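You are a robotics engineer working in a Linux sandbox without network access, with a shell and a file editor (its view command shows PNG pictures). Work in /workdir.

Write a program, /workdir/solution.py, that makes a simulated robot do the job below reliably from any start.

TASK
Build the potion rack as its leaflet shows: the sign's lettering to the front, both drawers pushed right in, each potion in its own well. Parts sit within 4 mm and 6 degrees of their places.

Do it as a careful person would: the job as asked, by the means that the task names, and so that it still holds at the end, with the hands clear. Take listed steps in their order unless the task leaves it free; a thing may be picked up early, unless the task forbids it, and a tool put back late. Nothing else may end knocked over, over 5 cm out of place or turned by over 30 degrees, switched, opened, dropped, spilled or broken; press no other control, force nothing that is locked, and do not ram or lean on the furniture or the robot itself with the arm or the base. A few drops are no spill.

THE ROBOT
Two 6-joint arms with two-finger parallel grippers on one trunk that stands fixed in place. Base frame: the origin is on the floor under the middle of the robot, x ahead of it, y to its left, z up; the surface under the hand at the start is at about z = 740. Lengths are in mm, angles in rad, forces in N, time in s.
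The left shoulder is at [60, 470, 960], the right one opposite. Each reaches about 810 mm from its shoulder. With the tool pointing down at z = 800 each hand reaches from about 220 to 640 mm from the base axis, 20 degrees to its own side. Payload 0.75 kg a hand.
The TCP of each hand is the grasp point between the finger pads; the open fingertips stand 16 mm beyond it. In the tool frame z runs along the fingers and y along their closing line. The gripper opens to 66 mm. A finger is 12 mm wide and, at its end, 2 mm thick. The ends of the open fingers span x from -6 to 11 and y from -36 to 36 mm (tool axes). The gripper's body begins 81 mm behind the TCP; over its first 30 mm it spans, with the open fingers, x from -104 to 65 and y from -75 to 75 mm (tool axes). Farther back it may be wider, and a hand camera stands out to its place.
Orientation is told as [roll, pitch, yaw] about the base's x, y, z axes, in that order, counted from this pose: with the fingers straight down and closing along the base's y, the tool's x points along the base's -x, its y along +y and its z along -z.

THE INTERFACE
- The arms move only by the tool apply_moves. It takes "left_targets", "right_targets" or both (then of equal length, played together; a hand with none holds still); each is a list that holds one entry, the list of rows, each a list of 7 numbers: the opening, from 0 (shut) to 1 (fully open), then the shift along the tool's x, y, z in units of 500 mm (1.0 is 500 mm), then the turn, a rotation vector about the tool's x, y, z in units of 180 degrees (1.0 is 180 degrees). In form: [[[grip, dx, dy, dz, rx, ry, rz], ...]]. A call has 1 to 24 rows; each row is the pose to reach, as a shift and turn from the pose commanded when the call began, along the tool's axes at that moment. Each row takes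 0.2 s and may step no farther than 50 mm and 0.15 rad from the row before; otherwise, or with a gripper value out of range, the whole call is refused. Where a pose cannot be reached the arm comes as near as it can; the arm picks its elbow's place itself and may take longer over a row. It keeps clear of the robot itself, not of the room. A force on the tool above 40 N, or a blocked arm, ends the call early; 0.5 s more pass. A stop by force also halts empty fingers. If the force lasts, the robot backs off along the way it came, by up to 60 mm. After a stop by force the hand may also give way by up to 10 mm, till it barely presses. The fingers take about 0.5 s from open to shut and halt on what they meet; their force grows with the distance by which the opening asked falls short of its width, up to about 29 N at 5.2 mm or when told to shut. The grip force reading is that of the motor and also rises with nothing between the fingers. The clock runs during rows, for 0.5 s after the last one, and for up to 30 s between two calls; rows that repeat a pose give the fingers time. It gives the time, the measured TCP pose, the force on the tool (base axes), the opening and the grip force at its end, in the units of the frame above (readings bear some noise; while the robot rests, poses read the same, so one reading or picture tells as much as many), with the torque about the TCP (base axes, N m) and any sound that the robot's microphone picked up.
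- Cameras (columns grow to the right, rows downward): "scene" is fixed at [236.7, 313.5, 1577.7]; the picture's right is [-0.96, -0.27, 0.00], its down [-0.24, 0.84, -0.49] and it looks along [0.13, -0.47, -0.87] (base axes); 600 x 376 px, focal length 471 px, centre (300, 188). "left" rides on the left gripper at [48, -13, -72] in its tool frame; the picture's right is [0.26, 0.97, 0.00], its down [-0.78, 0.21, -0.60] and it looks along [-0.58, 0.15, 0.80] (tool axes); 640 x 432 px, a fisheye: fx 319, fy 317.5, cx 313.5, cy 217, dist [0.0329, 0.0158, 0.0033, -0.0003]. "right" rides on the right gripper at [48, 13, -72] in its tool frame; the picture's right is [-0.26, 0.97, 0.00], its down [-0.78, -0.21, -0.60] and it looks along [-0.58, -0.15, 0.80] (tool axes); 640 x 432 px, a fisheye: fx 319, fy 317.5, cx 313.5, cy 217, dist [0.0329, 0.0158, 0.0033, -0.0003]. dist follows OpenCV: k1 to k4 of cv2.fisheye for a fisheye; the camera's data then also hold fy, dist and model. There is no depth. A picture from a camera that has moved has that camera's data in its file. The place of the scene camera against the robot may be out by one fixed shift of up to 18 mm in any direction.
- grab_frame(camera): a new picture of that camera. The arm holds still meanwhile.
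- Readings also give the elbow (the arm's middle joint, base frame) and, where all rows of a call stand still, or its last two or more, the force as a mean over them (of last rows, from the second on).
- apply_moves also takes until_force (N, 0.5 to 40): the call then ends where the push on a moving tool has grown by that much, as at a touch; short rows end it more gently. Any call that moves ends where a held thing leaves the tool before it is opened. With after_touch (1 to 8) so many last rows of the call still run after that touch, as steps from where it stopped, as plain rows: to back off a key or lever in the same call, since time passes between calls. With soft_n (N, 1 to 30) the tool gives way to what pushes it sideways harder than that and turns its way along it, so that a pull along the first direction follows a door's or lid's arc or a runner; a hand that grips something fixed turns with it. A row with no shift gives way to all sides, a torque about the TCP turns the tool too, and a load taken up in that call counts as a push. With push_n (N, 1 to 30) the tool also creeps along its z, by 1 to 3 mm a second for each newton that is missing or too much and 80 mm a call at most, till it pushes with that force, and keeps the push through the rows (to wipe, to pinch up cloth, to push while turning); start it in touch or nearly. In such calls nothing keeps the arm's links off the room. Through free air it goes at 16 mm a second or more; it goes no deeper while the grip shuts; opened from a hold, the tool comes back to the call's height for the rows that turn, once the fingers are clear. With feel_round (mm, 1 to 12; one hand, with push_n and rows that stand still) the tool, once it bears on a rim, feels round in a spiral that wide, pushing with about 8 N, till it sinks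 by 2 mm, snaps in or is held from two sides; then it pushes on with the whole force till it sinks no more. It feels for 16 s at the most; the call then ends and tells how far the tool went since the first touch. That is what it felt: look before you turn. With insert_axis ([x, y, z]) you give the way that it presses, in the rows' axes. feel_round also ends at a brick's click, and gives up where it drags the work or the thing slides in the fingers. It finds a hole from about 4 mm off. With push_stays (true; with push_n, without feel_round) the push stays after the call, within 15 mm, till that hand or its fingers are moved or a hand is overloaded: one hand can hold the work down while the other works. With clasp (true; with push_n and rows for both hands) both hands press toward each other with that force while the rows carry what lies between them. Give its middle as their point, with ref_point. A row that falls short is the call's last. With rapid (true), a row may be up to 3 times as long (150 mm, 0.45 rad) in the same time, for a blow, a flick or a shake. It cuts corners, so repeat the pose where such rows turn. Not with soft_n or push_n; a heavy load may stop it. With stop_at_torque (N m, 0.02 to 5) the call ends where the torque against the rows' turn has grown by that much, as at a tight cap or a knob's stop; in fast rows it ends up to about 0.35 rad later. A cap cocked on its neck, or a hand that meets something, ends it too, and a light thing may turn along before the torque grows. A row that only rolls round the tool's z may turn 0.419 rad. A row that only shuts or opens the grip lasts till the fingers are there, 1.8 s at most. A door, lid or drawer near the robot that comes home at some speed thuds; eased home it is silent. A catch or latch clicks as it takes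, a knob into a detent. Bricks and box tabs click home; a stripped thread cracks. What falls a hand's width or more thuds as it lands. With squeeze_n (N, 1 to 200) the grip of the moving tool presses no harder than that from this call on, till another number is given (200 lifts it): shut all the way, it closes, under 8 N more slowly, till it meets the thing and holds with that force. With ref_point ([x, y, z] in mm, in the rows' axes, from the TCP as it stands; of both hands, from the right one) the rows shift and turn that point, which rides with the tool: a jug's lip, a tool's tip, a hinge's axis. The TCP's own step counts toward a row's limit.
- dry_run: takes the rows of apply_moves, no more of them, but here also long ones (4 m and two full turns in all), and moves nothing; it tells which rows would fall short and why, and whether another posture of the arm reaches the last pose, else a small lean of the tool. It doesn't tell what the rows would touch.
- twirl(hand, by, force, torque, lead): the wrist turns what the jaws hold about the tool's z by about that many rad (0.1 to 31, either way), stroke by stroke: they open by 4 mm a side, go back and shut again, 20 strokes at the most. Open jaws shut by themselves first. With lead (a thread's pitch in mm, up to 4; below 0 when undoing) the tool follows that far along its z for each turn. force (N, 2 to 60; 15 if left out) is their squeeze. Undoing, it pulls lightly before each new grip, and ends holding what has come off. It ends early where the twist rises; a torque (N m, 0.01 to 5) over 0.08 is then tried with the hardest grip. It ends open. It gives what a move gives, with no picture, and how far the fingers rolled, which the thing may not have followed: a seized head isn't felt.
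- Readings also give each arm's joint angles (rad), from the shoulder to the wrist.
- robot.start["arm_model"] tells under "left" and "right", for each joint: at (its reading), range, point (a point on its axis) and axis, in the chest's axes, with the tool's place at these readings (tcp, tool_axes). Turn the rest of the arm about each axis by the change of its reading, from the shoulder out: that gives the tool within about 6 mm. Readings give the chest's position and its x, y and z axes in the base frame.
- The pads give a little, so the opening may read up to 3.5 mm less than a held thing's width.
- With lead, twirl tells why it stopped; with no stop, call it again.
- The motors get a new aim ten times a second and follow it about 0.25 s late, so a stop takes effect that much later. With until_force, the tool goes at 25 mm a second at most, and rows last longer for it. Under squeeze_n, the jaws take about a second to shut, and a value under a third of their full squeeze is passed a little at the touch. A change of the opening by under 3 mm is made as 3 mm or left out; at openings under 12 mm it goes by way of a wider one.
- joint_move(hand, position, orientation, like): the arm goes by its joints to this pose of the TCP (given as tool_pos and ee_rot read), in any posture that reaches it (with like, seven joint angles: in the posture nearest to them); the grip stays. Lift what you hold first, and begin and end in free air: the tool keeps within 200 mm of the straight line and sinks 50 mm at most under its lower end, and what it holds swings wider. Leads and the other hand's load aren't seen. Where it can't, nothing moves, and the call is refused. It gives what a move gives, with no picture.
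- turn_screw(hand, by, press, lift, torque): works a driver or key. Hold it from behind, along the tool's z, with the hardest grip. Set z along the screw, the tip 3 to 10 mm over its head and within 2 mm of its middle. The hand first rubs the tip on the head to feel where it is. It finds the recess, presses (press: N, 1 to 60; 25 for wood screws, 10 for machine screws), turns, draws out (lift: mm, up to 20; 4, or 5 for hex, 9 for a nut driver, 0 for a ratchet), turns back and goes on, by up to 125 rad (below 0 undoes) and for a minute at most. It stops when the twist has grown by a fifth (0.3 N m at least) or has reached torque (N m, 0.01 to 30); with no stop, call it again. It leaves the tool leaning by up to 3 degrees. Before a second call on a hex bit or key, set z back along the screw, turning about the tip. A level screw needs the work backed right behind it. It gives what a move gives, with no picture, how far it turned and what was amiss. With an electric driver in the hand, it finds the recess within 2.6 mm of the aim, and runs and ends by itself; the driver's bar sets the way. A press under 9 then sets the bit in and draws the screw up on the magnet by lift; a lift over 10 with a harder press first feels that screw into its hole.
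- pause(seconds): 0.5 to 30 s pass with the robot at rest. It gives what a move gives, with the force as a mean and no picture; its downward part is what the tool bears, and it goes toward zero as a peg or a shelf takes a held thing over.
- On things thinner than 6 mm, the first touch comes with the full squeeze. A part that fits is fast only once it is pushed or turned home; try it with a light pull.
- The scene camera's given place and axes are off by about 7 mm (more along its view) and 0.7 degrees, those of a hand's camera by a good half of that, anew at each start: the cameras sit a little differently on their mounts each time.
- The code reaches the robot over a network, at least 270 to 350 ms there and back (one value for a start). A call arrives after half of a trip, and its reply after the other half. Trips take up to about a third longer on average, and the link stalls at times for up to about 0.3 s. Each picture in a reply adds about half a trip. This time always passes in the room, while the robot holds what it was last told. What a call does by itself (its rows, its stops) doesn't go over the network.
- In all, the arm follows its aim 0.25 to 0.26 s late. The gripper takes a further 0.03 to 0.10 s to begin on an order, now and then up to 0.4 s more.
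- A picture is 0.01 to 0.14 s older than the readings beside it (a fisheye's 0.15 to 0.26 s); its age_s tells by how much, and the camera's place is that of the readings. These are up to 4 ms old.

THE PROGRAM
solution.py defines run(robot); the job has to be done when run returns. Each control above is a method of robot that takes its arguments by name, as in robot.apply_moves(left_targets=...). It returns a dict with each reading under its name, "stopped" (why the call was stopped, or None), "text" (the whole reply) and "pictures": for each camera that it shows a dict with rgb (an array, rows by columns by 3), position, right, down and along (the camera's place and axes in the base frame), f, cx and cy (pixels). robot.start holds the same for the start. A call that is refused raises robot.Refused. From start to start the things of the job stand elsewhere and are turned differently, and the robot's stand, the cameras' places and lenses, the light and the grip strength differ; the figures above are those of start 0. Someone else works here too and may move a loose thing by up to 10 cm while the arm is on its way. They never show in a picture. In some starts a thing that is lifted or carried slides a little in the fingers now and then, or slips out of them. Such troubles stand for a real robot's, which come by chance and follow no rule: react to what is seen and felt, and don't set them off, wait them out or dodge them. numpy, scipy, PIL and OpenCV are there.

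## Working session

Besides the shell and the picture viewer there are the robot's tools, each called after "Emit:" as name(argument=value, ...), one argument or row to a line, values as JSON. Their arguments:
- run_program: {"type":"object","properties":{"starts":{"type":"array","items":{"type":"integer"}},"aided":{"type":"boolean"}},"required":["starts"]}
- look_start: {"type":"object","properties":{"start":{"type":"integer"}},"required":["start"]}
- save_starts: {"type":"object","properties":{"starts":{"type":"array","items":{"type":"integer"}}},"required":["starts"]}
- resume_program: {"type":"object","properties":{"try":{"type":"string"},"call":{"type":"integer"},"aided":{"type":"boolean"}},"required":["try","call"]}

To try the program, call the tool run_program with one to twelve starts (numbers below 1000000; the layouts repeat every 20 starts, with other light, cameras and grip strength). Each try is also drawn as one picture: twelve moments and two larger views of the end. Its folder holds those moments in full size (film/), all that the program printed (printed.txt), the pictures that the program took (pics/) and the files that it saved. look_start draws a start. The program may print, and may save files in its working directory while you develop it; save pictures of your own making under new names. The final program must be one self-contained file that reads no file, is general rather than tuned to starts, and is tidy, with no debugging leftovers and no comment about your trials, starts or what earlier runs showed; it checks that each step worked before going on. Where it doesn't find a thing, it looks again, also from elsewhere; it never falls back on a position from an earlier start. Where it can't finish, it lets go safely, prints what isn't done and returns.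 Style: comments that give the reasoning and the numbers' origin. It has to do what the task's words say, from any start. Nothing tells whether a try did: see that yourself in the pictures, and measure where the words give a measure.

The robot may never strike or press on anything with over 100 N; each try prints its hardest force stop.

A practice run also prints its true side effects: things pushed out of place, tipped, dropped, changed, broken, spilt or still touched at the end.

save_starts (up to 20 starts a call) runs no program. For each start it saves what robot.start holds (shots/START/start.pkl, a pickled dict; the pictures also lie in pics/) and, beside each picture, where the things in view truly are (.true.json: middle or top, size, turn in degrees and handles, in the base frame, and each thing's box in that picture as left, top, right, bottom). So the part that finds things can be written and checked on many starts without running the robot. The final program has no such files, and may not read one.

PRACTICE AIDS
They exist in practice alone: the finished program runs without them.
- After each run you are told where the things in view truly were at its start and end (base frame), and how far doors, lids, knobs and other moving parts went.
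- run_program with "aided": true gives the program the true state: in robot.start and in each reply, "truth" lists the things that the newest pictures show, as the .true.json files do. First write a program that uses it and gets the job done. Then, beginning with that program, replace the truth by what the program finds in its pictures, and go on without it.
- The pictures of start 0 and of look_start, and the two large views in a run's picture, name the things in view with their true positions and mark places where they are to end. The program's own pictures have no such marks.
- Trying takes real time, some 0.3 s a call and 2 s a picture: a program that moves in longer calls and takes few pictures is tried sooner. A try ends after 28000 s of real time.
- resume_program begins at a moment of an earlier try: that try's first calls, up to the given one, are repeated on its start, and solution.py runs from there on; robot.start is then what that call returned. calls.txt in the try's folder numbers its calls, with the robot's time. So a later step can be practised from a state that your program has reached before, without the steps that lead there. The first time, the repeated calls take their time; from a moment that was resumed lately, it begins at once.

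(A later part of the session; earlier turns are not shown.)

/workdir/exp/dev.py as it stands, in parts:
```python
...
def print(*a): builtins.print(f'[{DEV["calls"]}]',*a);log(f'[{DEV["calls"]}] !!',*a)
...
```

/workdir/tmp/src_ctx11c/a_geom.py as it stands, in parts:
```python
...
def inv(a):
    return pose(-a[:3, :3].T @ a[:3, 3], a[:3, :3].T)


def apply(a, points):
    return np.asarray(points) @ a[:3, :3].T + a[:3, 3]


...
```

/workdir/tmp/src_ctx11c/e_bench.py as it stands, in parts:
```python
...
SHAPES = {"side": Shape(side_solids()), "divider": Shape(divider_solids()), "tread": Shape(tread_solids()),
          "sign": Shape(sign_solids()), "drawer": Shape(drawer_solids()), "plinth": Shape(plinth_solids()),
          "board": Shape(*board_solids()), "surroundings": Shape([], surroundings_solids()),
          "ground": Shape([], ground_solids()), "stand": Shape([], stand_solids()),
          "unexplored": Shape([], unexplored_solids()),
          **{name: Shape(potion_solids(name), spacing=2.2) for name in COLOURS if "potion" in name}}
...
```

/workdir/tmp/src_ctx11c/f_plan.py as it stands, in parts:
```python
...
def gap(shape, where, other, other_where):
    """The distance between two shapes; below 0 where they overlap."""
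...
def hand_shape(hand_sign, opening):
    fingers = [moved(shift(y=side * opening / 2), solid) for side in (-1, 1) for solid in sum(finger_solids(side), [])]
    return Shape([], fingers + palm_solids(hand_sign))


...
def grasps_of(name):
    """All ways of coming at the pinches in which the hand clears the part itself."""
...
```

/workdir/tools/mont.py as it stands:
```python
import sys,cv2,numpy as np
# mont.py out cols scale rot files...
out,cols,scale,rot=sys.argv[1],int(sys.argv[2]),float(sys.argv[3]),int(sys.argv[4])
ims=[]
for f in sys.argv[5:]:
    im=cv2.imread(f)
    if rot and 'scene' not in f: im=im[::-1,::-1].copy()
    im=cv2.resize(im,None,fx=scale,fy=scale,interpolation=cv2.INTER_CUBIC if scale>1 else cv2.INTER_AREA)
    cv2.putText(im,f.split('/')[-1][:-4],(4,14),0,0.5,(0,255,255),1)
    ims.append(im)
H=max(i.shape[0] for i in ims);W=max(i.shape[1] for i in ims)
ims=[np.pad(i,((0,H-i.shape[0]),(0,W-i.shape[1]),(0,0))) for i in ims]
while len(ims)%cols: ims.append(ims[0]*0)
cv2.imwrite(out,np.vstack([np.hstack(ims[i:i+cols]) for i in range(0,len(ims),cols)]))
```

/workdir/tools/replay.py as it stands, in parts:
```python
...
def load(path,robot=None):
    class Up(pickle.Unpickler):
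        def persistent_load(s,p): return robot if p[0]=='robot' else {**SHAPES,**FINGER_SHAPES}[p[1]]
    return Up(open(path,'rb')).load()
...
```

Emit:
run_program(
  starts=[307,308,309,310,311,312,313,314,315,316,317,318],
  aided=true,
)

```text
start 307: the program ran to its end; ended at 872 s after 453 calls; force stops 0; side effects: none; picture: runs/037_start307/film.png
truly, at the start (base frame, mm): stepped side middle [518.0, 276.0, 831.0], turned 0.0 degrees; bottle tread middle [378.0, 245.0, 756.0], turned -90.0 degrees; herb drawer middle [422.0, -151.0, 766.0], turned -80.0 degrees; stepped side middle [458.0, 264.0, 831.0], turned -180.0 degrees; bottle tread middle [300.0, 245.0, 756.0], turned -90.0 degrees; herb drawer middle [422.0, -248.0, 766.0], turned -105.0 degrees; drawer divider middle [488.0, 168.0, 773.0], turned -90.0 degrees; potions sign middle [521.0, -202.0, 769.0], turned -90.0 degrees; red potion middle [328.0, -227.0, 774.0], turned -90.0 degrees; yellow potion middle [328.0, -115.0, 774.0], turned -90.0 degrees; blue potion middle [303.0, -283.0, 774.0], turned -90.0 degrees; green potion middle [303.0, -171.0, 774.0], turned -90.0 degrees; potion rack plinth middle [428.0, 20.0, 764.0], turned -90.0 degrees; potion rack board middle [403.0, 20.0, 750.0], turned -90.0 degrees; potion rack leaflet middle [687.0, -77.0, 873.0], turned -84.0 degrees
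truly, at the end (base frame, mm): stepped side middle [434.0, -45.0, 837.0], turned -90.0 degrees; bottle tread middle [400.0, 21.0, 812.0], turned -90.0 degrees; herb drawer middle [409.0, 53.0, 786.0], turned -90.0 degrees; stepped side middle [435.0, 87.0, 837.0], turned -90.0 degrees; bottle tread middle [443.0, 21.0, 854.0], turned 90.0 degrees; herb drawer middle [409.0, -12.0, 786.0], turned -90.0 degrees; drawer divider middle [416.0, 20.0, 780.0], turned -90.0 degrees; potions sign middle [478.0, 21.0, 919.0], turned -90.0 degrees; red potion middle [400.0, 49.0, 835.0], turned 170.0 degrees; yellow potion middle [399.0, -7.0, 835.0], turned -24.0 degrees; blue potion middle [443.0, 49.0, 877.0], turned 161.0 degrees; green potion middle [443.0, -7.0, 877.0], turned -167.0 degrees; tea towel middle [548.0, -453.0, 760.0], its own corners [[541.0, -585.0, 741.0], [608.0, -471.0, 742.0], [491.0, -348.0, 741.0], [521.0, -537.0, 759.0]], 23% lying open
[453] the rack is built
[453] real 815 s

start 308: the program ran to its end; ended at 1179 s after 596 calls; force stops 0; side effects: none; picture: runs/037_start308/film.png
truly, at the start (base frame, mm): stepped side middle [568.0, 126.0, 831.0], turned 0.0 degrees; bottle tread middle [428.0, 95.0, 756.0], turned -90.0 degrees; herb drawer middle [472.0, -301.0, 766.0], turned -80.0 degrees; stepped side middle [508.0, 114.0, 831.0], turned -180.0 degrees; bottle tread middle [317.0, 101.0, 756.0], turned -98.0 degrees; herb drawer middle [472.0, -398.0, 766.0], turned -105.0 degrees; drawer divider middle [538.0, 18.0, 773.0], turned -90.0 degrees; potions sign middle [571.0, -352.0, 769.0], turned -90.0 degrees; red potion middle [378.0, -377.0, 774.0], turned -90.0 degrees; yellow potion middle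 [397.0, -289.0, 774.0], turned 88.0 degrees; blue potion middle [353.0, -433.0, 774.0], turned -90.0 degrees; green potion middle [353.0, -321.0, 774.0], turned -90.0 degrees; potion rack plinth middle [478.0, -130.0, 764.0], turned -90.0 degrees; potion rack board middle [453.0, -130.0, 750.0], turned -90.0 degrees
truly, at the end (base frame, mm): stepped side middle [485.0, -64.0, 837.0], turned -90.0 degrees; bottle tread middle [494.0, -130.0, 854.0], turned -90.0 degrees; herb drawer middle [459.0, -163.0, 786.0], turned -90.0 degrees; stepped side middle [485.0, -196.0, 837.0], turned -90.0 degrees; bottle tread middle [451.0, -130.0, 812.0], turned -90.0 degrees; herb drawer middle [458.0, -98.0, 786.0], turned -90.0 degrees; drawer divider middle [466.0, -130.0, 780.0], turned 90.0 degrees; potions sign middle [529.0, -129.0, 919.0], turned -90.0 degrees; red potion middle [451.0, -102.0, 835.0], turned 90.0 degrees; yellow potion middle [451.0, -158.0, 835.0], turned -89.0 degrees; blue potion middle [494.0, -102.0, 877.0], turned 144.0 degrees; green potion middle [494.0, -158.0, 877.0], turned 158.0 degrees; tea towel middle [598.0, -603.0, 760.0], its own corners [[592.0, -735.0, 741.0], [658.0, -621.0, 742.0], [541.0, -498.0, 741.0], [571.0, -687.0, 759.0]], 23% lying open
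[558] the yellow potion isn't where it was
[596] the rack is built
[596] real 1015 s

start 309: the program ran to its end; ended at 1296 s after 657 calls; force stops 0; side effects: none; picture: runs/037_start309/film.png
truly, at the start (base frame, mm): stepped side middle [568.0, 326.0, 831.0], turned 0.0 degrees; bottle tread middle [422.0, 339.0, 756.0], turned 101.0 degrees; herb drawer middle [468.0, -84.0, 766.0], turned 97.0 degrees; stepped side middle [508.0, 314.0, 831.0], turned -180.0 degrees; bottle tread middle [324.0, 251.0, 756.0], turned 79.0 degrees; herb drawer middle [472.0, -198.0, 766.0], turned -105.0 degrees; drawer divider middle [538.0, 218.0, 773.0], turned -90.0 degrees; potions sign middle [571.0, -152.0, 769.0], turned -90.0 degrees; red potion middle [378.0, -177.0, 774.0], turned -90.0 degrees; yellow potion middle [392.0, -80.0, 774.0], turned -134.0 degrees; blue potion middle [353.0, -233.0, 774.0], turned -90.0 degrees; green potion middle [353.0, -121.0, 774.0], turned -90.0 degrees; potion rack plinth middle [478.0, 70.0, 764.0], turned -90.0 degrees; potion rack board middle [453.0, 70.0, 750.0], turned -90.0 degrees; potion rack leaflet middle [728.0, 136.0, 873.0], turned -87.0 degrees
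truly, at the end (base frame, mm): stepped side middle [484.0, 136.0, 837.0], turned -90.0 degrees; bottle tread middle [450.0, 70.0, 812.0], turned -90.0 degrees; herb drawer middle [458.0, 102.0, 786.0], turned -90.0 degrees; stepped side middle [484.0, 4.0, 837.0], turned -90.0 degrees; bottle tread middle [493.0, 69.0, 854.0], turned -90.0 degrees; herb drawer middle [458.0, 37.0, 786.0], turned -90.0 degrees; drawer divider middle [465.0, 69.0, 780.0], turned -90.0 degrees; potions sign middle [528.0, 69.0, 919.0], turned -90.0 degrees; red potion middle [450.0, 97.0, 835.0], turned -173.0 degrees; yellow potion middle [450.0, 42.0, 835.0], turned -102.0 degrees; blue potion middle [493.0, 97.0, 877.0], turned 169.0 degrees; green potion middle [493.0, 41.0, 877.0], turned -89.0 degrees; tea towel middle [598.0, -403.0, 760.0], its own corners [[591.0, -536.0, 741.0], [657.0, -421.0, 742.0], [541.0, -298.0, 741.0], [570.0, -488.0, 759.0]], 23% lying open
[454] the green potion has slid in the fingers
[513]     seating green potion -> False [-2.2  1.3 23.6  6.2  9.   1.3]
[515] the green potion has slid in the fingers
[657] the rack is built
[657] real 1086 s

start 310: the program ran to its end; ended at 1039 s after 547 calls; force stops 0; side effects: none; picture: runs/037_start310/film.png
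truly, at the start (base frame, mm): stepped side middle [568.0, 176.0, 831.0], turned 0.0 degrees; bottle tread middle [432.0, 170.0, 756.0], turned 83.0 degrees; herb drawer middle [472.0, -251.0, 766.0], turned -80.0 degrees; stepped side middle [508.0, 164.0, 831.0], turned -180.0 degrees; bottle tread middle [318.0, 74.0, 756.0], turned 88.0 degrees; herb drawer middle [472.0, -348.0, 766.0], turned -105.0 degrees; drawer divider middle [538.0, 68.0, 773.0], turned -90.0 degrees; potions sign middle [571.0, -302.0, 769.0], turned -90.0 degrees; red potion middle [391.0, -321.0, 774.0], turned 156.0 degrees; yellow potion middle [378.0, -215.0, 774.0], turned -90.0 degrees; blue potion middle [367.0, -390.0, 774.0], turned -157.0 degrees; green potion middle [353.0, -271.0, 774.0], turned -90.0 degrees; potion rack plinth middle [478.0, -80.0, 764.0], turned -90.0 degrees; potion rack board middle [453.0, -80.0, 750.0], turned -90.0 degrees
truly, at the end (base frame, mm): stepped side middle [485.0, -146.0, 837.0], turned -90.0 degrees; bottle tread middle [493.0, -80.0, 854.0], turned 90.0 degrees; herb drawer middle [458.0, -48.0, 786.0], turned -90.0 degrees; stepped side middle [484.0, -14.0, 837.0], turned -90.0 degrees; bottle tread middle [450.0, -80.0, 812.0], turned 90.0 degrees; herb drawer middle [459.0, -113.0, 786.0], turned -90.0 degrees; drawer divider middle [466.0, -80.0, 780.0], turned 90.0 degrees; potions sign middle [528.0, -80.0, 919.0], turned -90.0 degrees; red potion middle [450.0, -52.0, 835.0], turned -40.0 degrees; yellow potion middle [449.0, -108.0, 835.0], turned 0.0 degrees; blue potion middle [493.0, -52.0, 877.0], turned 75.0 degrees; green potion middle [494.0, -108.0, 877.0], turned 26.0 degrees; tea towel middle [598.0, -553.0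, 760.0], its own corners [[592.0, -685.0, 741.0], [658.0, -571.0, 742.0], [541.0, -448.0, 741.0], [571.0, -637.0, 759.0]], 23% lying open
[547] the rack is built
[547] real 970 s

start 311: the program ran to its end; ended at 1006 s after 525 calls; force stops 0; side effects: none; picture: runs/037_start311/film.png
truly, at the start (base frame, mm): stepped side middle [518.0, 226.0, 831.0], turned 0.0 degrees; bottle tread middle [376.0, 207.0, 756.0], turned 81.0 degrees; herb drawer middle [422.0, -201.0, 766.0], turned -80.0 degrees; stepped side middle [458.0, 214.0, 831.0], turned -180.0 degrees; bottle tread middle [300.0, 195.0, 756.0], turned -90.0 degrees; herb drawer middle [422.0, -298.0, 766.0], turned -105.0 degrees; drawer divider middle [488.0, 118.0, 773.0], turned -90.0 degrees; potions sign middle [521.0, -252.0, 769.0], turned -90.0 degrees; red potion middle [330.0, -289.0, 774.0], turned -102.0 degrees; yellow potion middle [328.0, -165.0, 774.0], turned -90.0 degrees; blue potion middle [303.0, -333.0, 774.0], turned -90.0 degrees; green potion middle [317.0, -210.0, 774.0], turned 57.0 degrees; potion rack board middle [403.0, -30.0, 750.0], turned -90.0 degrees; potion rack plinth middle [428.0, -30.0, 764.0], turned -90.0 degrees; potion rack leaflet middle [700.0, 52.0, 873.0], turned -90.0 degrees
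truly, at the end (base frame, mm): stepped side middle [434.0, -96.0, 837.0], turned -90.0 degrees; bottle tread middle [443.0, -30.0, 854.0], turned -90.0 degrees; herb drawer middle [408.0, 2.0, 786.0], turned -90.0 degrees; stepped side middle [434.0, 36.0, 837.0], turned -90.0 degrees; bottle tread middle [399.0, -30.0, 812.0], turned 90.0 degrees; herb drawer middle [408.0, -63.0, 786.0], turned -90.0 degrees; drawer divider middle [416.0, -30.0, 780.0], turned -90.0 degrees; potions sign middle [478.0, -30.0, 919.0], turned -90.0 degrees; red potion middle [399.0, -3.0, 835.0], turned 52.0 degrees; yellow potion middle [399.0, -58.0, 835.0], turned -6.0 degrees; blue potion middle [443.0, -3.0, 877.0], turned 155.0 degrees; green potion middle [443.0, -58.0, 877.0], turned -54.0 degrees; tea towel middle [548.0, -503.0, 760.0], its own corners [[541.0, -636.0, 741.0], [607.0, -521.0, 742.0], [491.0, -398.0, 741.0], [520.0, -588.0, 759.0]], 23% lying open
[525] the rack is built
[525] real 863 s

start 312: the program ran to its end; ended at 1064 s after 517 calls; force stops 0; side effects: none; picture: runs/037_start312/film.png
truly, at the start (base frame, mm): stepped side middle [518.0, 176.0, 831.0], turned 0.0 degrees; bottle tread middle [396.0, 115.0, 756.0], turned -104.0 degrees; herb drawer middle [422.0, -251.0, 766.0], turned -80.0 degrees; stepped side middle [458.0, 164.0, 831.0], turned -180.0 degrees; bottle tread middle [302.0, 164.0, 756.0], turned 76.0 degrees; herb drawer middle [422.0, -348.0, 766.0], turned -105.0 degrees; drawer divider middle [488.0, 68.0, 773.0], turned -90.0 degrees; potions sign middle [521.0, -302.0, 769.0], turned -90.0 degrees; red potion middle [328.0, -327.0, 774.0], turned -90.0 degrees; yellow potion middle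 [328.0, -215.0, 774.0], turned -90.0 degrees; blue potion middle [303.0, -383.0, 774.0], turned -90.0 degrees; green potion middle [303.0, -271.0, 774.0], turned -90.0 degrees; potion rack plinth middle [428.0, -80.0, 764.0], turned -90.0 degrees; potion rack board middle [403.0, -80.0, 750.0], turned -90.0 degrees
truly, at the end (base frame, mm): stepped side middle [435.0, -145.0, 837.0], turned -90.0 degrees; bottle tread middle [401.0, -79.0, 812.0], turned -90.0 degrees; herb drawer middle [409.0, -46.0, 786.0], turned -90.0 degrees; stepped side middle [435.0, -13.0, 837.0], turned -90.0 degrees; bottle tread middle [444.0, -80.0, 854.0], turned 90.0 degrees; herb drawer middle [409.0, -111.0, 786.0], turned -90.0 degrees; drawer divider middle [416.0, -79.0, 780.0], turned 90.0 degrees; potions sign middle [479.0, -80.0, 919.0], turned -90.0 degrees; red potion middle [401.0, -51.0, 835.0], turned 67.0 degrees; yellow potion middle [401.0, -106.0, 835.0], turned 123.0 degrees; blue potion middle [444.0, -52.0, 877.0], turned 131.0 degrees; green potion middle [444.0, -108.0, 877.0], turned 20.0 degrees; tea towel middle [548.0, -553.0, 760.0], its own corners [[542.0, -685.0, 741.0], [608.0, -571.0, 742.0], [491.0, -448.0, 741.0], [521.0, -637.0, 759.0]], 23% lying open
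[196] the tread isn't where it was
[517] the rack is built
[517] real 979 s

start 313: the program ran to its end; ended at 1077 s after 566 calls; force stops 0; side effects: none; picture: runs/037_start313/film.png
truly, at the start (base frame, mm): stepped side middle [518.0, 326.0, 831.0], turned 0.0 degrees; bottle tread middle [378.0, 295.0, 756.0], turned -90.0 degrees; herb drawer middle [422.0, -101.0, 766.0], turned -80.0 degrees; stepped side middle [458.0, 314.0, 831.0], turned -180.0 degrees; bottle tread middle [311.0, 315.0, 756.0], turned -93.0 degrees; herb drawer middle [422.0, -198.0, 766.0], turned -105.0 degrees; drawer divider middle [488.0, 218.0, 773.0], turned -90.0 degrees; potions sign middle [521.0, -152.0, 769.0], turned -90.0 degrees; red potion middle [328.0, -177.0, 774.0], turned -90.0 degrees; yellow potion middle [328.0, -65.0, 774.0], turned -90.0 degrees; blue potion middle [285.0, -247.0, 774.0], turned -62.0 degrees; green potion middle [303.0, -121.0, 774.0], turned -90.0 degrees; potion rack plinth middle [428.0, 70.0, 764.0], turned -90.0 degrees; potion rack board middle [403.0, 70.0, 750.0], turned -90.0 degrees; potion rack leaflet middle [727.0, 52.0, 873.0], turned -81.0 degrees
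truly, at the end (base frame, mm): stepped side middle [434.0, 5.0, 837.0], turned -90.0 degrees; bottle tread middle [399.0, 71.0, 812.0], turned 90.0 degrees; herb drawer middle [408.0, 103.0, 786.0], turned -90.0 degrees; stepped side middle [434.0, 137.0, 837.0], turned -90.0 degrees; bottle tread middle [443.0, 71.0, 854.0], turned 90.0 degrees; herb drawer middle [408.0, 39.0, 786.0], turned -90.0 degrees; drawer divider middle [416.0, 71.0, 780.0], turned -90.0 degrees; potions sign middle [478.0, 71.0, 919.0], turned -90.0 degrees; red potion middle [399.0, 100.0, 835.0], turned -178.0 degrees; yellow potion middle [399.0, 44.0, 835.0], turned -77.0 degrees; blue potion middle [443.0, 99.0, 877.0], turned -164.0 degrees; green potion middle [443.0, 43.0, 877.0], turned -54.0 degrees; tea towel middle [548.0, -403.0, 760.0], its own corners [[541.0, -536.0, 741.0], [607.0, -421.0, 742.0], [491.0, -298.0, 741.0], [520.0, -488.0, 759.0]], 23% lying open
[566] the rack is built
[566] real 948 s

start 314: the program ran to its end; ended at 1020 s after 532 calls; force stops 0; side effects: none; picture: runs/037_start314/film.png
truly, at the start (base frame, mm): stepped side middle [568.0, 176.0, 831.0], turned 0.0 degrees; bottle tread middle [428.0, 145.0, 756.0], turned -90.0 degrees; herb drawer middle [472.0, -251.0, 766.0], turned -80.0 degrees; stepped side middle [508.0, 164.0, 831.0], turned -180.0 degrees; bottle tread middle [315.0, 65.0, 756.0], turned -104.0 degrees; herb drawer middle [472.0, -348.0, 766.0], turned -105.0 degrees; drawer divider middle [538.0, 68.0, 773.0], turned -90.0 degrees; potions sign middle [571.0, -302.0, 769.0], turned -90.0 degrees; red potion middle [396.0, -316.0, 774.0], turned 97.0 degrees; yellow potion middle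 [395.0, -209.0, 774.0], turned -94.0 degrees; blue potion middle [372.0, -403.0, 774.0], turned -118.0 degrees; green potion middle [355.0, -260.0, 774.0], turned 77.0 degrees; potion rack plinth middle [478.0, -80.0, 764.0], turned -90.0 degrees; potion rack board middle [453.0, -80.0, 750.0], turned -90.0 degrees
truly, at the end (base frame, mm): stepped side middle [484.0, -147.0, 837.0], turned -90.0 degrees; bottle tread middle [493.0, -81.0, 854.0], turned -90.0 degrees; herb drawer middle [458.0, -114.0, 786.0], turned -90.0 degrees; stepped side middle [484.0, -15.0, 837.0], turned -90.0 degrees; bottle tread middle [449.0, -81.0, 812.0], turned -90.0 degrees; herb drawer middle [458.0, -49.0, 786.0], turned -90.0 degrees; drawer divider middle [466.0, -81.0, 780.0], turned 90.0 degrees; potions sign middle [528.0, -81.0, 919.0], turned -90.0 degrees; red potion middle [449.0, -53.0, 835.0], turned -113.0 degrees; yellow potion middle [450.0, -109.0, 835.0], turned 145.0 degrees; blue potion middle [493.0, -54.0, 877.0], turned 121.0 degrees; green potion middle [493.0, -110.0, 877.0], turned -168.0 degrees; tea towel middle [598.0, -553.0, 760.0], its own corners [[591.0, -686.0, 741.0], [657.0, -571.0, 742.0], [541.0, -448.0, 741.0], [570.0, -638.0, 759.0]], 23% lying open
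[22] the side has slid in the fingers
[530] giving up: not seen to sit: divider
[532] the rack is built
[532] real 966 s

start 315: the program ran to its end; ended at 1169 s after 593 calls; force stops 0; side effects: none; picture: runs/037_start315/film.png
truly, at the start (base frame, mm): stepped side middle [518.0, 176.0, 831.0], turned 0.0 degrees; bottle tread middle [378.0, 145.0, 756.0], turned -90.0 degrees; herb drawer middle [422.0, -251.0, 766.0], turned -80.0 degrees; stepped side middle [458.0, 164.0, 831.0], turned -180.0 degrees; bottle tread middle [300.0, 145.0, 756.0], turned -90.0 degrees; herb drawer middle [422.0, -348.0, 766.0], turned -105.0 degrees; drawer divider middle [488.0, 68.0, 773.0], turned -90.0 degrees; potions sign middle [521.0, -302.0, 769.0], turned -90.0 degrees; red potion middle [328.0, -327.0, 774.0], turned -90.0 degrees; yellow potion middle [328.0, -215.0, 774.0], turned -90.0 degrees; blue potion middle [303.0, -383.0, 774.0], turned -90.0 degrees; green potion middle [283.0, -268.0, 774.0], turned -62.0 degrees; potion rack plinth middle [428.0, -80.0, 764.0], turned -90.0 degrees; potion rack board middle [403.0, -80.0, 750.0], turned -90.0 degrees; potion rack leaflet middle [704.0, 29.0, 873.0], turned -91.0 degrees
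truly, at the end (base frame, mm): stepped side middle [434.0, -147.0, 837.0], turned -90.0 degrees; bottle tread middle [443.0, -81.0, 854.0], turned 90.0 degrees; herb drawer middle [408.0, -49.0, 786.0], turned -90.0 degrees; stepped side middle [434.0, -15.0, 837.0], turned -90.0 degrees; bottle tread middle [399.0, -81.0, 812.0], turned 90.0 degrees; herb drawer middle [408.0, -114.0, 786.0], turned -90.0 degrees; drawer divider middle [416.0, -81.0, 780.0], turned 90.0 degrees; potions sign middle [478.0, -81.0, 919.0], turned -90.0 degrees; red potion middle [399.0, -54.0, 835.0], turned 58.0 degrees; yellow potion middle [399.0, -110.0, 835.0], turned -34.0 degrees; blue potion middle [443.0, -54.0, 877.0], turned 156.0 degrees; green potion middle [444.0, -109.0, 877.0], turned 78.0 degrees; tea towel middle [548.0, -553.0, 760.0], its own corners [[541.0, -686.0, 741.0], [607.0, -571.0, 742.0], [491.0, -448.0, 741.0], [520.0, -638.0, 759.0]], 23% lying open
[155]     seating divider -> False [  3.2   5.6  31.5  -3.4 -12.5   0.2]
[225] the tread isn't where it was
[262]     seating upper tread -> False [-1.6 -6.2 34.6 -4.  -4.  -0.8]
[264] the tread has slid in the fingers
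[593] the rack is built
[593] real 1105 s

start 316: the program ran to its end; ended at 967 s after 494 calls; force stops 0; side effects: none; picture: runs/037_start316/film.png
truly, at the start (base frame, mm): stepped side middle [518.0, 226.0, 831.0], turned 0.0 degrees; bottle tread middle [387.0, 238.0, 756.0], turned 71.0 degrees; herb drawer middle [422.0, -201.0, 766.0], turned -80.0 degrees; stepped side middle [458.0, 214.0, 831.0], turned -180.0 degrees; bottle tread middle [300.0, 195.0, 756.0], turned -90.0 degrees; herb drawer middle [414.0, -299.0, 766.0], turned -160.0 degrees; drawer divider middle [488.0, 118.0, 773.0], turned -90.0 degrees; potions sign middle [521.0, -252.0, 769.0], turned -90.0 degrees; red potion middle [326.0, -295.0, 774.0], turned -94.0 degrees; yellow potion middle [332.0, -152.0, 774.0], turned 13.0 degrees; blue potion middle [303.0, -333.0, 774.0], turned -90.0 degrees; green potion middle [292.0, -218.0, 774.0], turned 24.0 degrees; potion rack plinth middle [428.0, -30.0, 764.0], turned -90.0 degrees; potion rack board middle [403.0, -30.0, 750.0], turned -90.0 degrees; potion rack leaflet middle [704.0, -139.0, 873.0], turned -92.0 degrees
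truly, at the end (base frame, mm): stepped side middle [435.0, -95.0, 837.0], turned -90.0 degrees; bottle tread middle [443.0, -29.0, 854.0], turned -90.0 degrees; herb drawer middle [409.0, -61.0, 786.0], turned -90.0 degrees; stepped side middle [435.0, 37.0, 837.0], turned -90.0 degrees; bottle tread middle [400.0, -29.0, 812.0], turned 90.0 degrees; herb drawer middle [409.0, 3.0, 786.0], turned -90.0 degrees; drawer divider middle [416.0, -29.0, 780.0], turned -90.0 degrees; potions sign middle [478.0, -29.0, 919.0], turned -90.0 degrees; red potion middle [400.0, -1.0, 835.0], turned 62.0 degrees; yellow potion middle [399.0, -56.0, 835.0], turned -99.0 degrees; blue potion middle [443.0, -1.0, 877.0], turned 149.0 degrees; green potion middle [443.0, -57.0, 877.0], turned -121.0 degrees; tea towel middle [548.0, -503.0, 760.0], its own corners [[541.0, -636.0, 741.0], [607.0, -521.0, 742.0], [491.0, -398.0, 741.0], [520.0, -588.0, 759.0]], 23% lying open
[494] the rack is built
[494] real 822 s

start 317: the program ran to its end; ended at 977 s after 488 calls; force stops 0; side effects: none; picture: runs/037_start317/film.png
truly, at the start (base frame, mm): stepped side middle [518.0, 226.0, 831.0], turned 0.0 degrees; bottle tread middle [378.0, 195.0, 756.0], turned -90.0 degrees; herb drawer middle [422.0, -201.0, 766.0], turned -80.0 degrees; stepped side middle [458.0, 214.0, 831.0], turned -180.0 degrees; bottle tread middle [300.0, 195.0, 756.0], turned -90.0 degrees; herb drawer middle [410.0, -319.0, 766.0], turned 37.0 degrees; drawer divider middle [488.0, 118.0, 773.0], turned -90.0 degrees; potions sign middle [521.0, -252.0, 769.0], turned -90.0 degrees; red potion middle [328.0, -277.0, 774.0], turned -90.0 degrees; yellow potion middle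 [328.0, -165.0, 774.0], turned -90.0 degrees; blue potion middle [307.0, -348.0, 774.0], turned 12.0 degrees; green potion middle [303.0, -221.0, 774.0], turned -90.0 degrees; potion rack plinth middle [428.0, -30.0, 764.0], turned -90.0 degrees; potion rack board middle [403.0, -30.0, 750.0], turned -90.0 degrees
truly, at the end (base frame, mm): stepped side middle [434.0, -96.0, 837.0], turned -90.0 degrees; bottle tread middle [443.0, -30.0, 854.0], turned 90.0 degrees; herb drawer middle [408.0, -63.0, 786.0], turned -90.0 degrees; stepped side middle [434.0, 36.0, 837.0], turned -90.0 degrees; bottle tread middle [399.0, -31.0, 812.0], turned 90.0 degrees; herb drawer middle [407.0, 2.0, 786.0], turned -90.0 degrees; drawer divider middle [415.0, -30.0, 780.0], turned -90.0 degrees; potions sign middle [478.0, -30.0, 919.0], turned -90.0 degrees; red potion middle [399.0, -2.0, 835.0], turned 57.0 degrees; yellow potion middle [399.0, -59.0, 835.0], turned 121.0 degrees; blue potion middle [443.0, -2.0, 877.0], turned -105.0 degrees; green potion middle [443.0, -58.0, 877.0], turned 30.0 degrees; tea towel middle [548.0, -503.0, 760.0], its own corners [[542.0, -635.0, 741.0], [608.0, -521.0, 742.0], [491.0, -398.0, 741.0], [521.0, -587.0, 759.0]], 23% lying open
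[486] giving up: not seen to sit: divider
[488] the rack is built
[488] real 894 s

start 318: the program ran to its end; ended at 1198 s after 592 calls; force stops 0; side effects: none; picture: runs/037_start318/film.png
truly, at the start (base frame, mm): stepped side middle [568.0, 126.0, 831.0], turned 0.0 degrees; bottle tread middle [428.0, 95.0, 756.0], turned -90.0 degrees; herb drawer middle [472.0, -301.0, 766.0], turned -80.0 degrees; stepped side middle [508.0, 114.0, 831.0], turned -180.0 degrees; bottle tread middle [343.0, -93.0, 756.0], turned 88.0 degrees; herb drawer middle [472.0, -398.0, 766.0], turned -105.0 degrees; drawer divider middle [538.0, 18.0, 773.0], turned -90.0 degrees; potions sign middle [571.0, -352.0, 769.0], turned -90.0 degrees; red potion middle [378.0, -377.0, 774.0], turned -90.0 degrees; yellow potion middle [378.0, -265.0, 774.0], turned -90.0 degrees; blue potion middle [377.0, -440.0, 774.0], turned 86.0 degrees; green potion middle [363.0, -317.0, 774.0], turned -157.0 degrees; potion rack plinth middle [478.0, -130.0, 764.0], turned -90.0 degrees; potion rack board middle [453.0, -130.0, 750.0], turned -90.0 degrees
truly, at the end (base frame, mm): stepped side middle [483.0, -64.0, 837.0], turned -90.0 degrees; bottle tread middle [492.0, -130.0, 854.0], turned -90.0 degrees; herb drawer middle [458.0, -163.0, 786.0], turned -90.0 degrees; stepped side middle [484.0, -196.0, 837.0], turned -90.0 degrees; bottle tread middle [448.0, -130.0, 812.0], turned 90.0 degrees; herb drawer middle [457.0, -97.0, 786.0], turned -90.0 degrees; drawer divider middle [465.0, -129.0, 780.0], turned 90.0 degrees; potions sign middle [527.0, -129.0, 919.0], turned -90.0 degrees; red potion middle [448.0, -102.0, 835.0], turned 79.0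 degrees; yellow potion middle [448.0, -158.0, 835.0], turned 128.0 degrees; blue potion middle [492.0, -102.0, 877.0], turned -42.0 degrees; green potion middle [493.0, -158.0, 877.0], turned 94.0 degrees; tea towel middle [598.0, -603.0, 760.0], its own corners [[591.0, -736.0, 741.0], [657.0, -621.0, 742.0], [541.0, -498.0, 741.0], [570.0, -688.0, 759.0]], 23% lying open
[93] the fingers missed the side
[97] no free path for the left arm
[592] the rack is built
[592] real 1095 s
```

```bash
cd /workdir; ls runs/037_start314 | grep -v -E "^(fit|snap|state)"; for s in 307 308 309 310 311 312 313 314 315 316 317 318; do echo $s $(awk '/inspect/{p=1;buf=""} p{buf=buf"\n"$0} END{print buf}' runs/037_start$s/log.txt | grep -E "refit divider" | cut -c18-120); done; awk '/inspect/{p=1} p' runs/037_start314/log.txt | cut -c1-170 | tail -32
```

```text
calls.txt
film
film.png
log.txt
pics
printed.txt
solution.py
307 2 views 28,0.88 moved[ 0.5 0.7 -0. 0.8 -0.7 1. ] err[ 0.6 1.1 -0.6] 0s
308 2 views 33,0.95 moved[-0. -0.3 -0.8 -0.2 0.5 0.3] err[ 0.6 -0.1 -1.2] 0s
309 2 views 39,0.92 moved[ 0.5 0.1 -0.2 0.4 0.2 0.5] err[ 1. 0.8 -0.8] 1s
310 2 views 24,0.79 moved[ 0.1 0.7 0.4 0. -0.3 0.5] err[ 0.3 0.8 -0.2] 1s
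311 2 views 28,0.90 moved[ 0.6 -0.3 0.1 0.6 -0.1 -0.6] err[-0. -0.6 -0.5] 1s
312 2 views 32,0.83 moved[ 0.3 -0.3 -0.4 0.2 -0.1 -0.4] err[ 0.7 0.2 -1. ] 1s
313 2 views 34,0.97 moved[-1.2 -1. 0.6 -1.3 0.3 -1. ] err[-1.6 -0.7 0. ] 0s
314 2 views 34,0.91 moved[-2.7 1.7 1.1 1.1 4. 2.5] err[-0.6 1.6 0.5] 1s
315 2 views 27,0.82 moved[ 0.4 -0.4 -0.3 -0.9 -0.1 -0.9] err[-0.3 -0.3 -0.9] 0s
316 2 views 23,0.86 moved[ 0. -0. 0.1 -0.1 -0.2 -0.1] err[ 0.4 -0.5 -0.5] 0s
317 2 views 30,0.80 moved[-2. -2.9 -1.3 -3.9 0.9 -2.3] err[-1.1 -1. -1.9] 1s
318 2 views 30,0.93 moved[ 0.4 -0.1 -0.3 0.3 -0.2 -0.2] err[ 0.8 -0. -0.9] 0s
[526] inspect 
   look528 r marks=1022,0.90 hand[-0.4 -0.1 -0.2 -0.1  0.  -0. ]
   look530 r marks=989,0.92 hand[ 0.4  1.2 -0.4 -0.2 -0.4  0. ]
   refit side 2 views 85,0.96 moved[-0.2 -0.  -0.3  0.1  0.3 -0.1] err[ 1.3  0.2 -0.4] 1s
   sits left side True [-0.1 -0.  -0.4 -0.2  0.3 -0. ]
   refit side 2 views 124,0.96 moved[ 0.2  0.  -0.5  0.1  0.1 -0.1] err[ 1.5 -0.2 -0.5] 1s
   sits right side True [ 0.2 -0.3 -0.5 -0.1  0.2 -0.4]
   refit divider 2 views 34,0.91 moved[-2.7  1.7  1.1  1.1  4.   2.5] err[-0.6  1.6  0.5] 1s
   sits divider False [-2.3  1.8  1.   0.6  3.9  3. ]
   refit tread 2 views 233,0.83 moved[ 0.1 -0.6 -0.3 -0.3 -0.2 -0.3] err[ 0.8 -0.6  0.1] 2s
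   sits lower tread True [-0.1 -0.7  0.1 -0.3 -0.4 -0.1]
   refit tread 2 views 249,0.83 moved[-0.6 -0.5  0.3  0.1  0.4  0.1] err[-0.1 -0.6  0.6] 2s
   sits upper tread True [-1.1 -0.6  0.6 -0.   0.4  0. ]
   refit sign 2 views 340,0.98 moved[-0.3 -0.3  0.2 -0.1 -0.1 -0.1] err[ 0.7 -0.1  0.7] 2s
   sits sign True [ 0.  -0.1  0.7 -0.1 -0.8 -0.2]
   refit drawer 2 views 111,0.89 moved[-0.1  0.6  0.4  1.  -0.5  0.7] err[0.8 1.  0.6] 3s
   sits left drawer True [-0.5  0.3  0.6  0.7 -0.7  1.3]
   refit drawer 2 views 117,0.79 moved[ 0.3  1.3 -0.3  2.1 -0.8  1.1] err[ 1.2 -0.2 -0.2] 2s
   sits right drawer True [-0.1  0.3 -0.2  1.8 -0.8  0.6]
   refit blue potion 2 views 130,0.93 moved[ 0.5  0.1 -0.5 -0.1  0.6  0.3] err[ 1.8  0.2 -0.1] 1s
   sits blue potion True [ 0.5 -0.9 -0.  -0.2  0.6  0.4]
   refit green potion 2 views 125,0.90 moved[ 0.2  0.6  0.4 -0.6 -1.5 -0.1] err[ 2.2 -0.3  0.1] 1s
   sits green potion True [ 1.3 -1.5  0.1 -0.5 -0.3 -0.2]
   refit red potion 2 views 110,0.85 moved[-0.4  1.   1.7  1.2 -1.4  1.7] err[ 0.9 -0.1  1.4] 1s
   sits red potion True [ 0.6  0.3  1.4  1.  -1.5  1.8]
   refit yellow potion 2 views 109,0.93 moved[-0.1  0.3  0.2  0.   0.  -0.1] err[ 1.  -0.8  0.3] 0s
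   sits yellow potion True [ 1.4 -1.   0.3 -0.4 -1.  -0. ]
[530] !! giving up: not seen to sit: divider
[532] !! the rack is built
[532] !! real 966 s
```

```bash
cd /workdir && awk '/^\[6[0-9]\]/{p=1} /^\[12[0-9]\]/{p=0} p' runs/037_start318/log.txt | grep -v lean | cut -c1-210 | head -30
```

```text
(no output)
```

```bash
cd /workdir && grep -v lean runs/037_start318/log.txt | grep -B7 -A14 "missed the side" | cut -c1-200
```

```text
   look77 l marks=161,0.97 hand[-0.3  0.3 -0.9 -0.2 -0.   0.1] side=34,0.99 at[ 30.6 245.    0.3   0.3   0.1 -89.9] err[0.4 0.6 0.3]
   look80 l marks=118,0.98 hand[ 0.1  0.1  0.1 -0.  -0.1 -0. ] side=60,0.98 at[ 30.5 245.    0.3   0.3   0.2 -89.9] err[0.5 0.5 0.3]
   look84 l marks=139,0.99 hand[ 0.   0.2 -0.   0.1  0.   0. ] side=11,1.00 w=7.0 slid[1.5 0.5] at[ 29.6 245.2  32.1   0.4   0.7 -90.1] err[0.8 0.2 1.1]
[84] hand_over side [420.  -14.1 900.7] R 0.0 p[22 0 76] z[ 0 6 -8] cam[0 8 6] str470
   look86 l marks=264,0.97 hand[ 1.   0.6 -0.6  0.1 -0.1  0. ] side=45,0.89 w=7.0 slid[1.5 0.6] at[-78.5 133.7 148.9  28.6  29.5 -84.4] err[-0.7  0.1  0.1]
   look88 r marks=194,0.97 hand[ 0.9  1.1 -1.2  0.4 -0.1 -0. ] side=110,0.91 at[-78.1 133.  152.4  28.5  29.1 -83.7] err[-0.2  0.7 -0.2]
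   look90 r marks=121,0.99 hand[-0.5  0.2  0.1 -0.1  0.   0.1] side=98,0.88 at[-78.  133.1 152.9  28.8  29.2 -83.5] err[-0.3  0.5 -0.8]
[93] !! the fingers missed the side
== checkpoint 93
   look97 l marks=266,0.94 hand[-0.6 -0.  -0.5  0.  -0.1  0.1] side=38,0.80 w=7.0 slid[4.9 2.2] at[-75.9 133.8 161.8  30.7  30.  -82.7] err[-0.9  0.   2.4]
[97] hand_over side [397.2 -13.3 860.1] R 0.0 p[22 0 76] z[-4 6 -7] cam[3 8 5] str515
[97] !! no free path for the left arm
== checkpoint 97
   look101 l marks=272,0.92 hand[-0.   0.  -0.2 -0.1 -0.  -0. ] side=40,0.76 w=7.0 slid[0.3 0.2] at[-74.5 132.4 165.5  30.9  28.9 -82.7] err[-0.5  0.4  2.7]
[101] hand_over side [397.2 -13.3 860.1] R 0.0 p[22 0 76] z[-4 6 -7] cam[3 8 5] str515
   look103 l marks=252,0.98 hand[-1.   0.8  0.2  0.2  0.1 -0. ] side=47,0.96 w=7.0 slid[3. 3.] at[-102.9  130.6  105.     4.7   50.8  -91.9] err[0.3 0.4 1.7]
   look106 r marks=142,0.89 hand[ 0.9  0.6 -0.2  0.5  0.1  0. ] side=110,0.90 at[-102.9  132.1  103.8    5.2   51.6  -91.4] err[-0.5  1.  -0.3]
   look110 r marks=115,0.84 hand[ 0.   0.2 -0.1 -0.1  0.1 -0.1] side=99,0.87 at[-102.8  132.5  103.8    5.4   51.7  -91.4] err[-0.5  1.2 -0.5]
   look118 r marks=16,1.00 hand[ 2.4 -4.1  6.6  0.7 -0.1 -0.3] side=55,0.97 w=7.0 slid[3.8 0.8] at[-106.5  139.7  101.5    5.8   52.1  -91.5] err[0.6 0.9 0.8]
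== checkpoint 120
   look122 r marks=13,0.07 hand[-1.9 -0.7 -1.1 -0.2 -0.5 -0.3] side=55,0.95 w=7.0 slid[4.2 1. ] at[-115.1  143.    98.6    5.3   51.9  -90.6] err[-7.2  4.9 -1. ] tread:33,0.43 tread:34,0.07 DOUBT:trea
[122] find_missing ['tread']
```

```bash
cd /workdir && sed -n 86,98p runs/037_start318/calls.txt | cut -c1-220; ./py tools/mont.py tmp/v.png 3 0.66 0 runs/037_start318/fit0086.jpg runs/037_start318/fit0088.jpg runs/037_start318/fit0090.jpg runs/037_start318/fit0097.jpg runs/037_start318/fit0101.jpg runs/037_start318/fit0110.jpg
```

```text
86 197.6 s grab_frame
87 203.2 s apply_moves
88 203.5 s grab_frame
89 205.3 s apply_moves
90 205.6 s grab_frame
91 207.8 s apply_moves
92 209.2 s apply_moves
93 211.6 s apply_moves
94 213.0 s apply_moves
95 215.0 s apply_moves
96 217.1 s apply_moves
97 217.4 s grab_frame
98 220.5 s apply_moves
```

View /workdir/tmp/v.png

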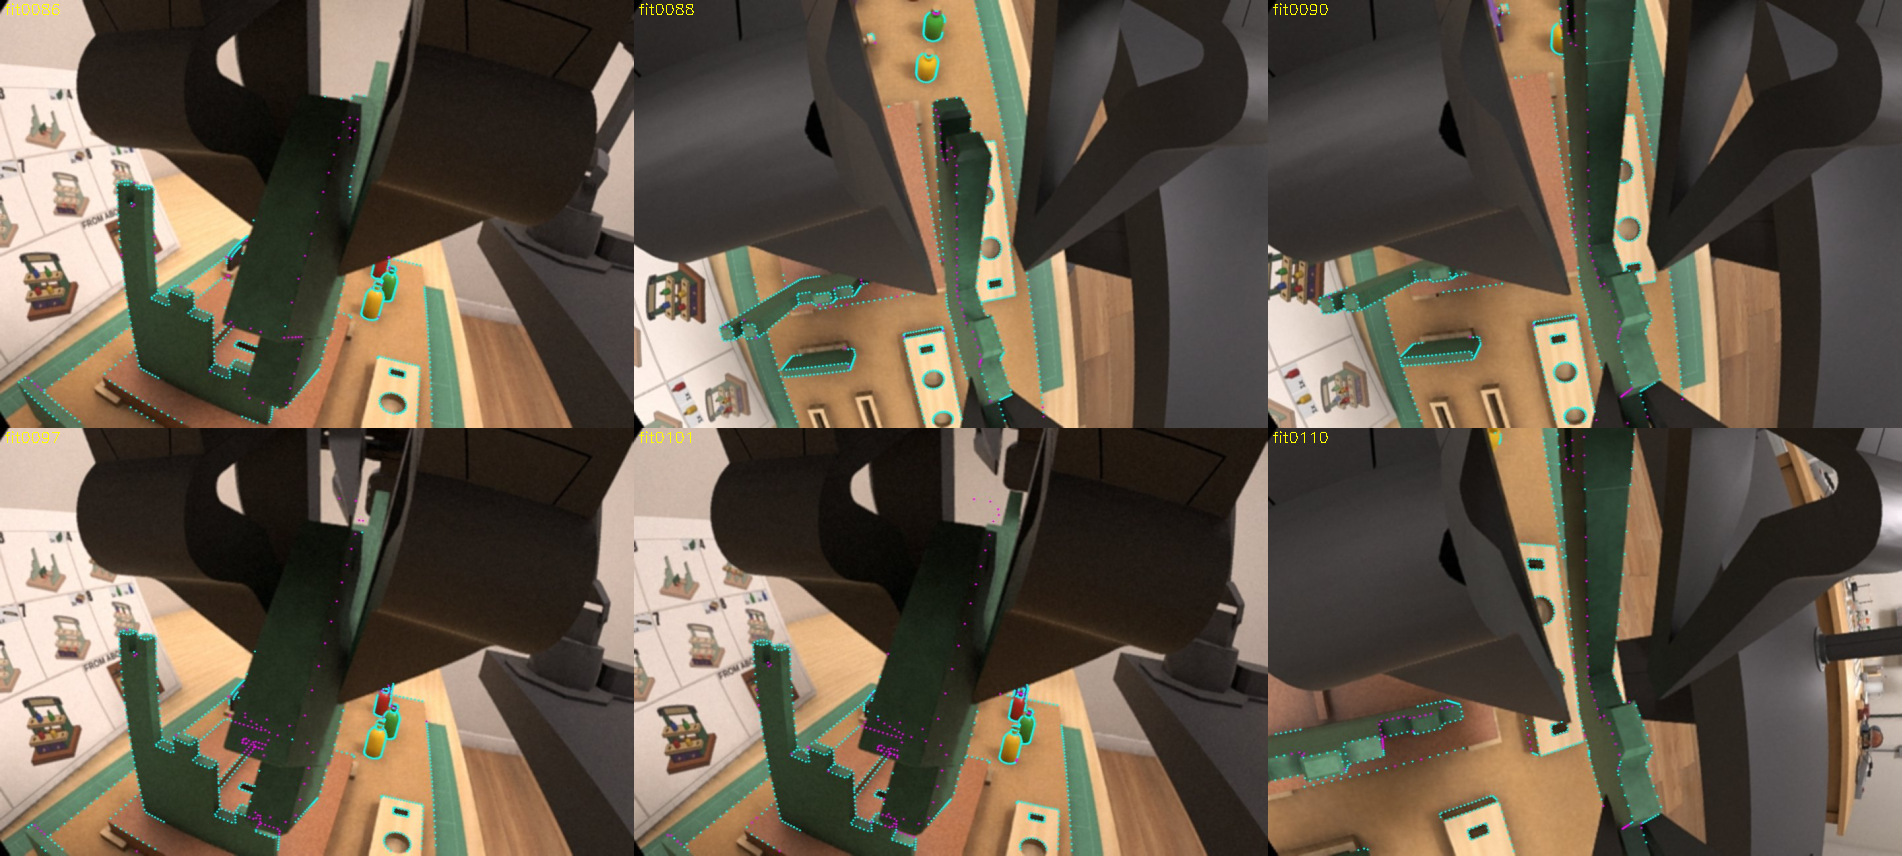

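```bash
cd /workdir && ./py - <<'E'
from replay import *
b=load('runs/037_start318/state120.pkl')[0]
a=b.arms[1];g=a.grasp;p=a.held
print(g.pinch,inv(g.tool).round(2))
c=apply(inv(g.tool),p.shape.corners)
print(c[np.argsort(c[:,2])[:8]])
for op in (8,g.wide): print(op,gap(hand_shape(a.kinematics.hand_sign,op),g.tool,p.shape,np.eye(4)),gap(a.hand.shape,g.tool,p.shape,np.eye(4)))
print(apply(p.local,p.shape.corners)[np.argsort(c[:,2])[:8]])
# all grasps: palm gaps
for name in ('side','divider','tread','sign','drawer','red potion'):
    G=grasps_of(name);gs=np.array([min(gap(arm.hand.shape,g.tool,SHAPES[name],np.eye(4)) for arm in b.arms) for g in G])
    print(name,len(G),[(t,int((gs<t).sum())) for t in (1,4,6,8,12,20)])
E
grep -h -E "hand_over side|pick_up side" runs/03[037]_*/log.txt | sed -E 's/^\[[0-9]+\] //; s/\[[-0-9. ]+\] R/ R/;s/\[[-0-9. ]+\] L/ L/' | awk '{$4="";print}' | sed -E 's/ z\[.*//' | sort | uniq -c | sort -rn | head -20
```

```text
[22.  0. 76.] [[-1.   0.  -0.  26.4]
 [ 0.   1.   0.   0. ]
 [ 0.   0.  -1.  87. ]
 [ 0.   0.   0.   1. ]]
[[ -5.6   4.  -77. ]
 [-14.2   4.  -77. ]
 [-14.2  -4.  -77. ]
 [ -5.6  -4.  -77. ]
 [-21.   -4.  -77. ]
 [-29.6  -4.  -77. ]
 [-29.6   4.  -77. ]
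 [-21.    4.  -77. ]]
8 -0.2999999999999998 4.0
26 4.0 4.0
[[ -5.5   3.3 -73.3]
 [-14.1   3.3 -73.2]
 [-14.1  -4.7 -73.1]
 [ -5.5  -4.7 -73.2]
 [-20.9  -4.7 -73.1]
 [-29.5  -4.7 -73. ]
 [-29.5   3.3 -73. ]
 [-20.9   3.3 -73.1]]
side 508 [(1, 0), (4, 2), (6, 26), (8, 42), (12, 65), (20, 116)]
divider 276 [(1, 0), (4, 0), (6, 0), (8, 0), (12, 0), (20, 3)]
tread 617 [(1, 0), (4, 3), (6, 21), (8, 37), (12, 77), (20, 147)]
sign 474 [(1, 0), (4, 0), (6, 30), (8, 40), (12, 62), (20, 94)]
drawer 222 [(1, 0), (4, 0), (6, 0), (8, 0), (12, 0), (20, 24)]
red potion 110 [(1, 0), (4, 0), (6, 0), (8, 0), (12, 0), (20, 0)]
     23 pick_up side L  p[-22 0 38]
     21 hand_over side R  p[-22 0 38]
     18 pick_up side L  p[22 0 76]
      6 hand_over side R  p[22 0 76]
      4 pick_up side L  p[-4 0 40]
      2 pick_up side L  p[ 44 0 135]
      1 pick_up side L  p[20 0 44]
```

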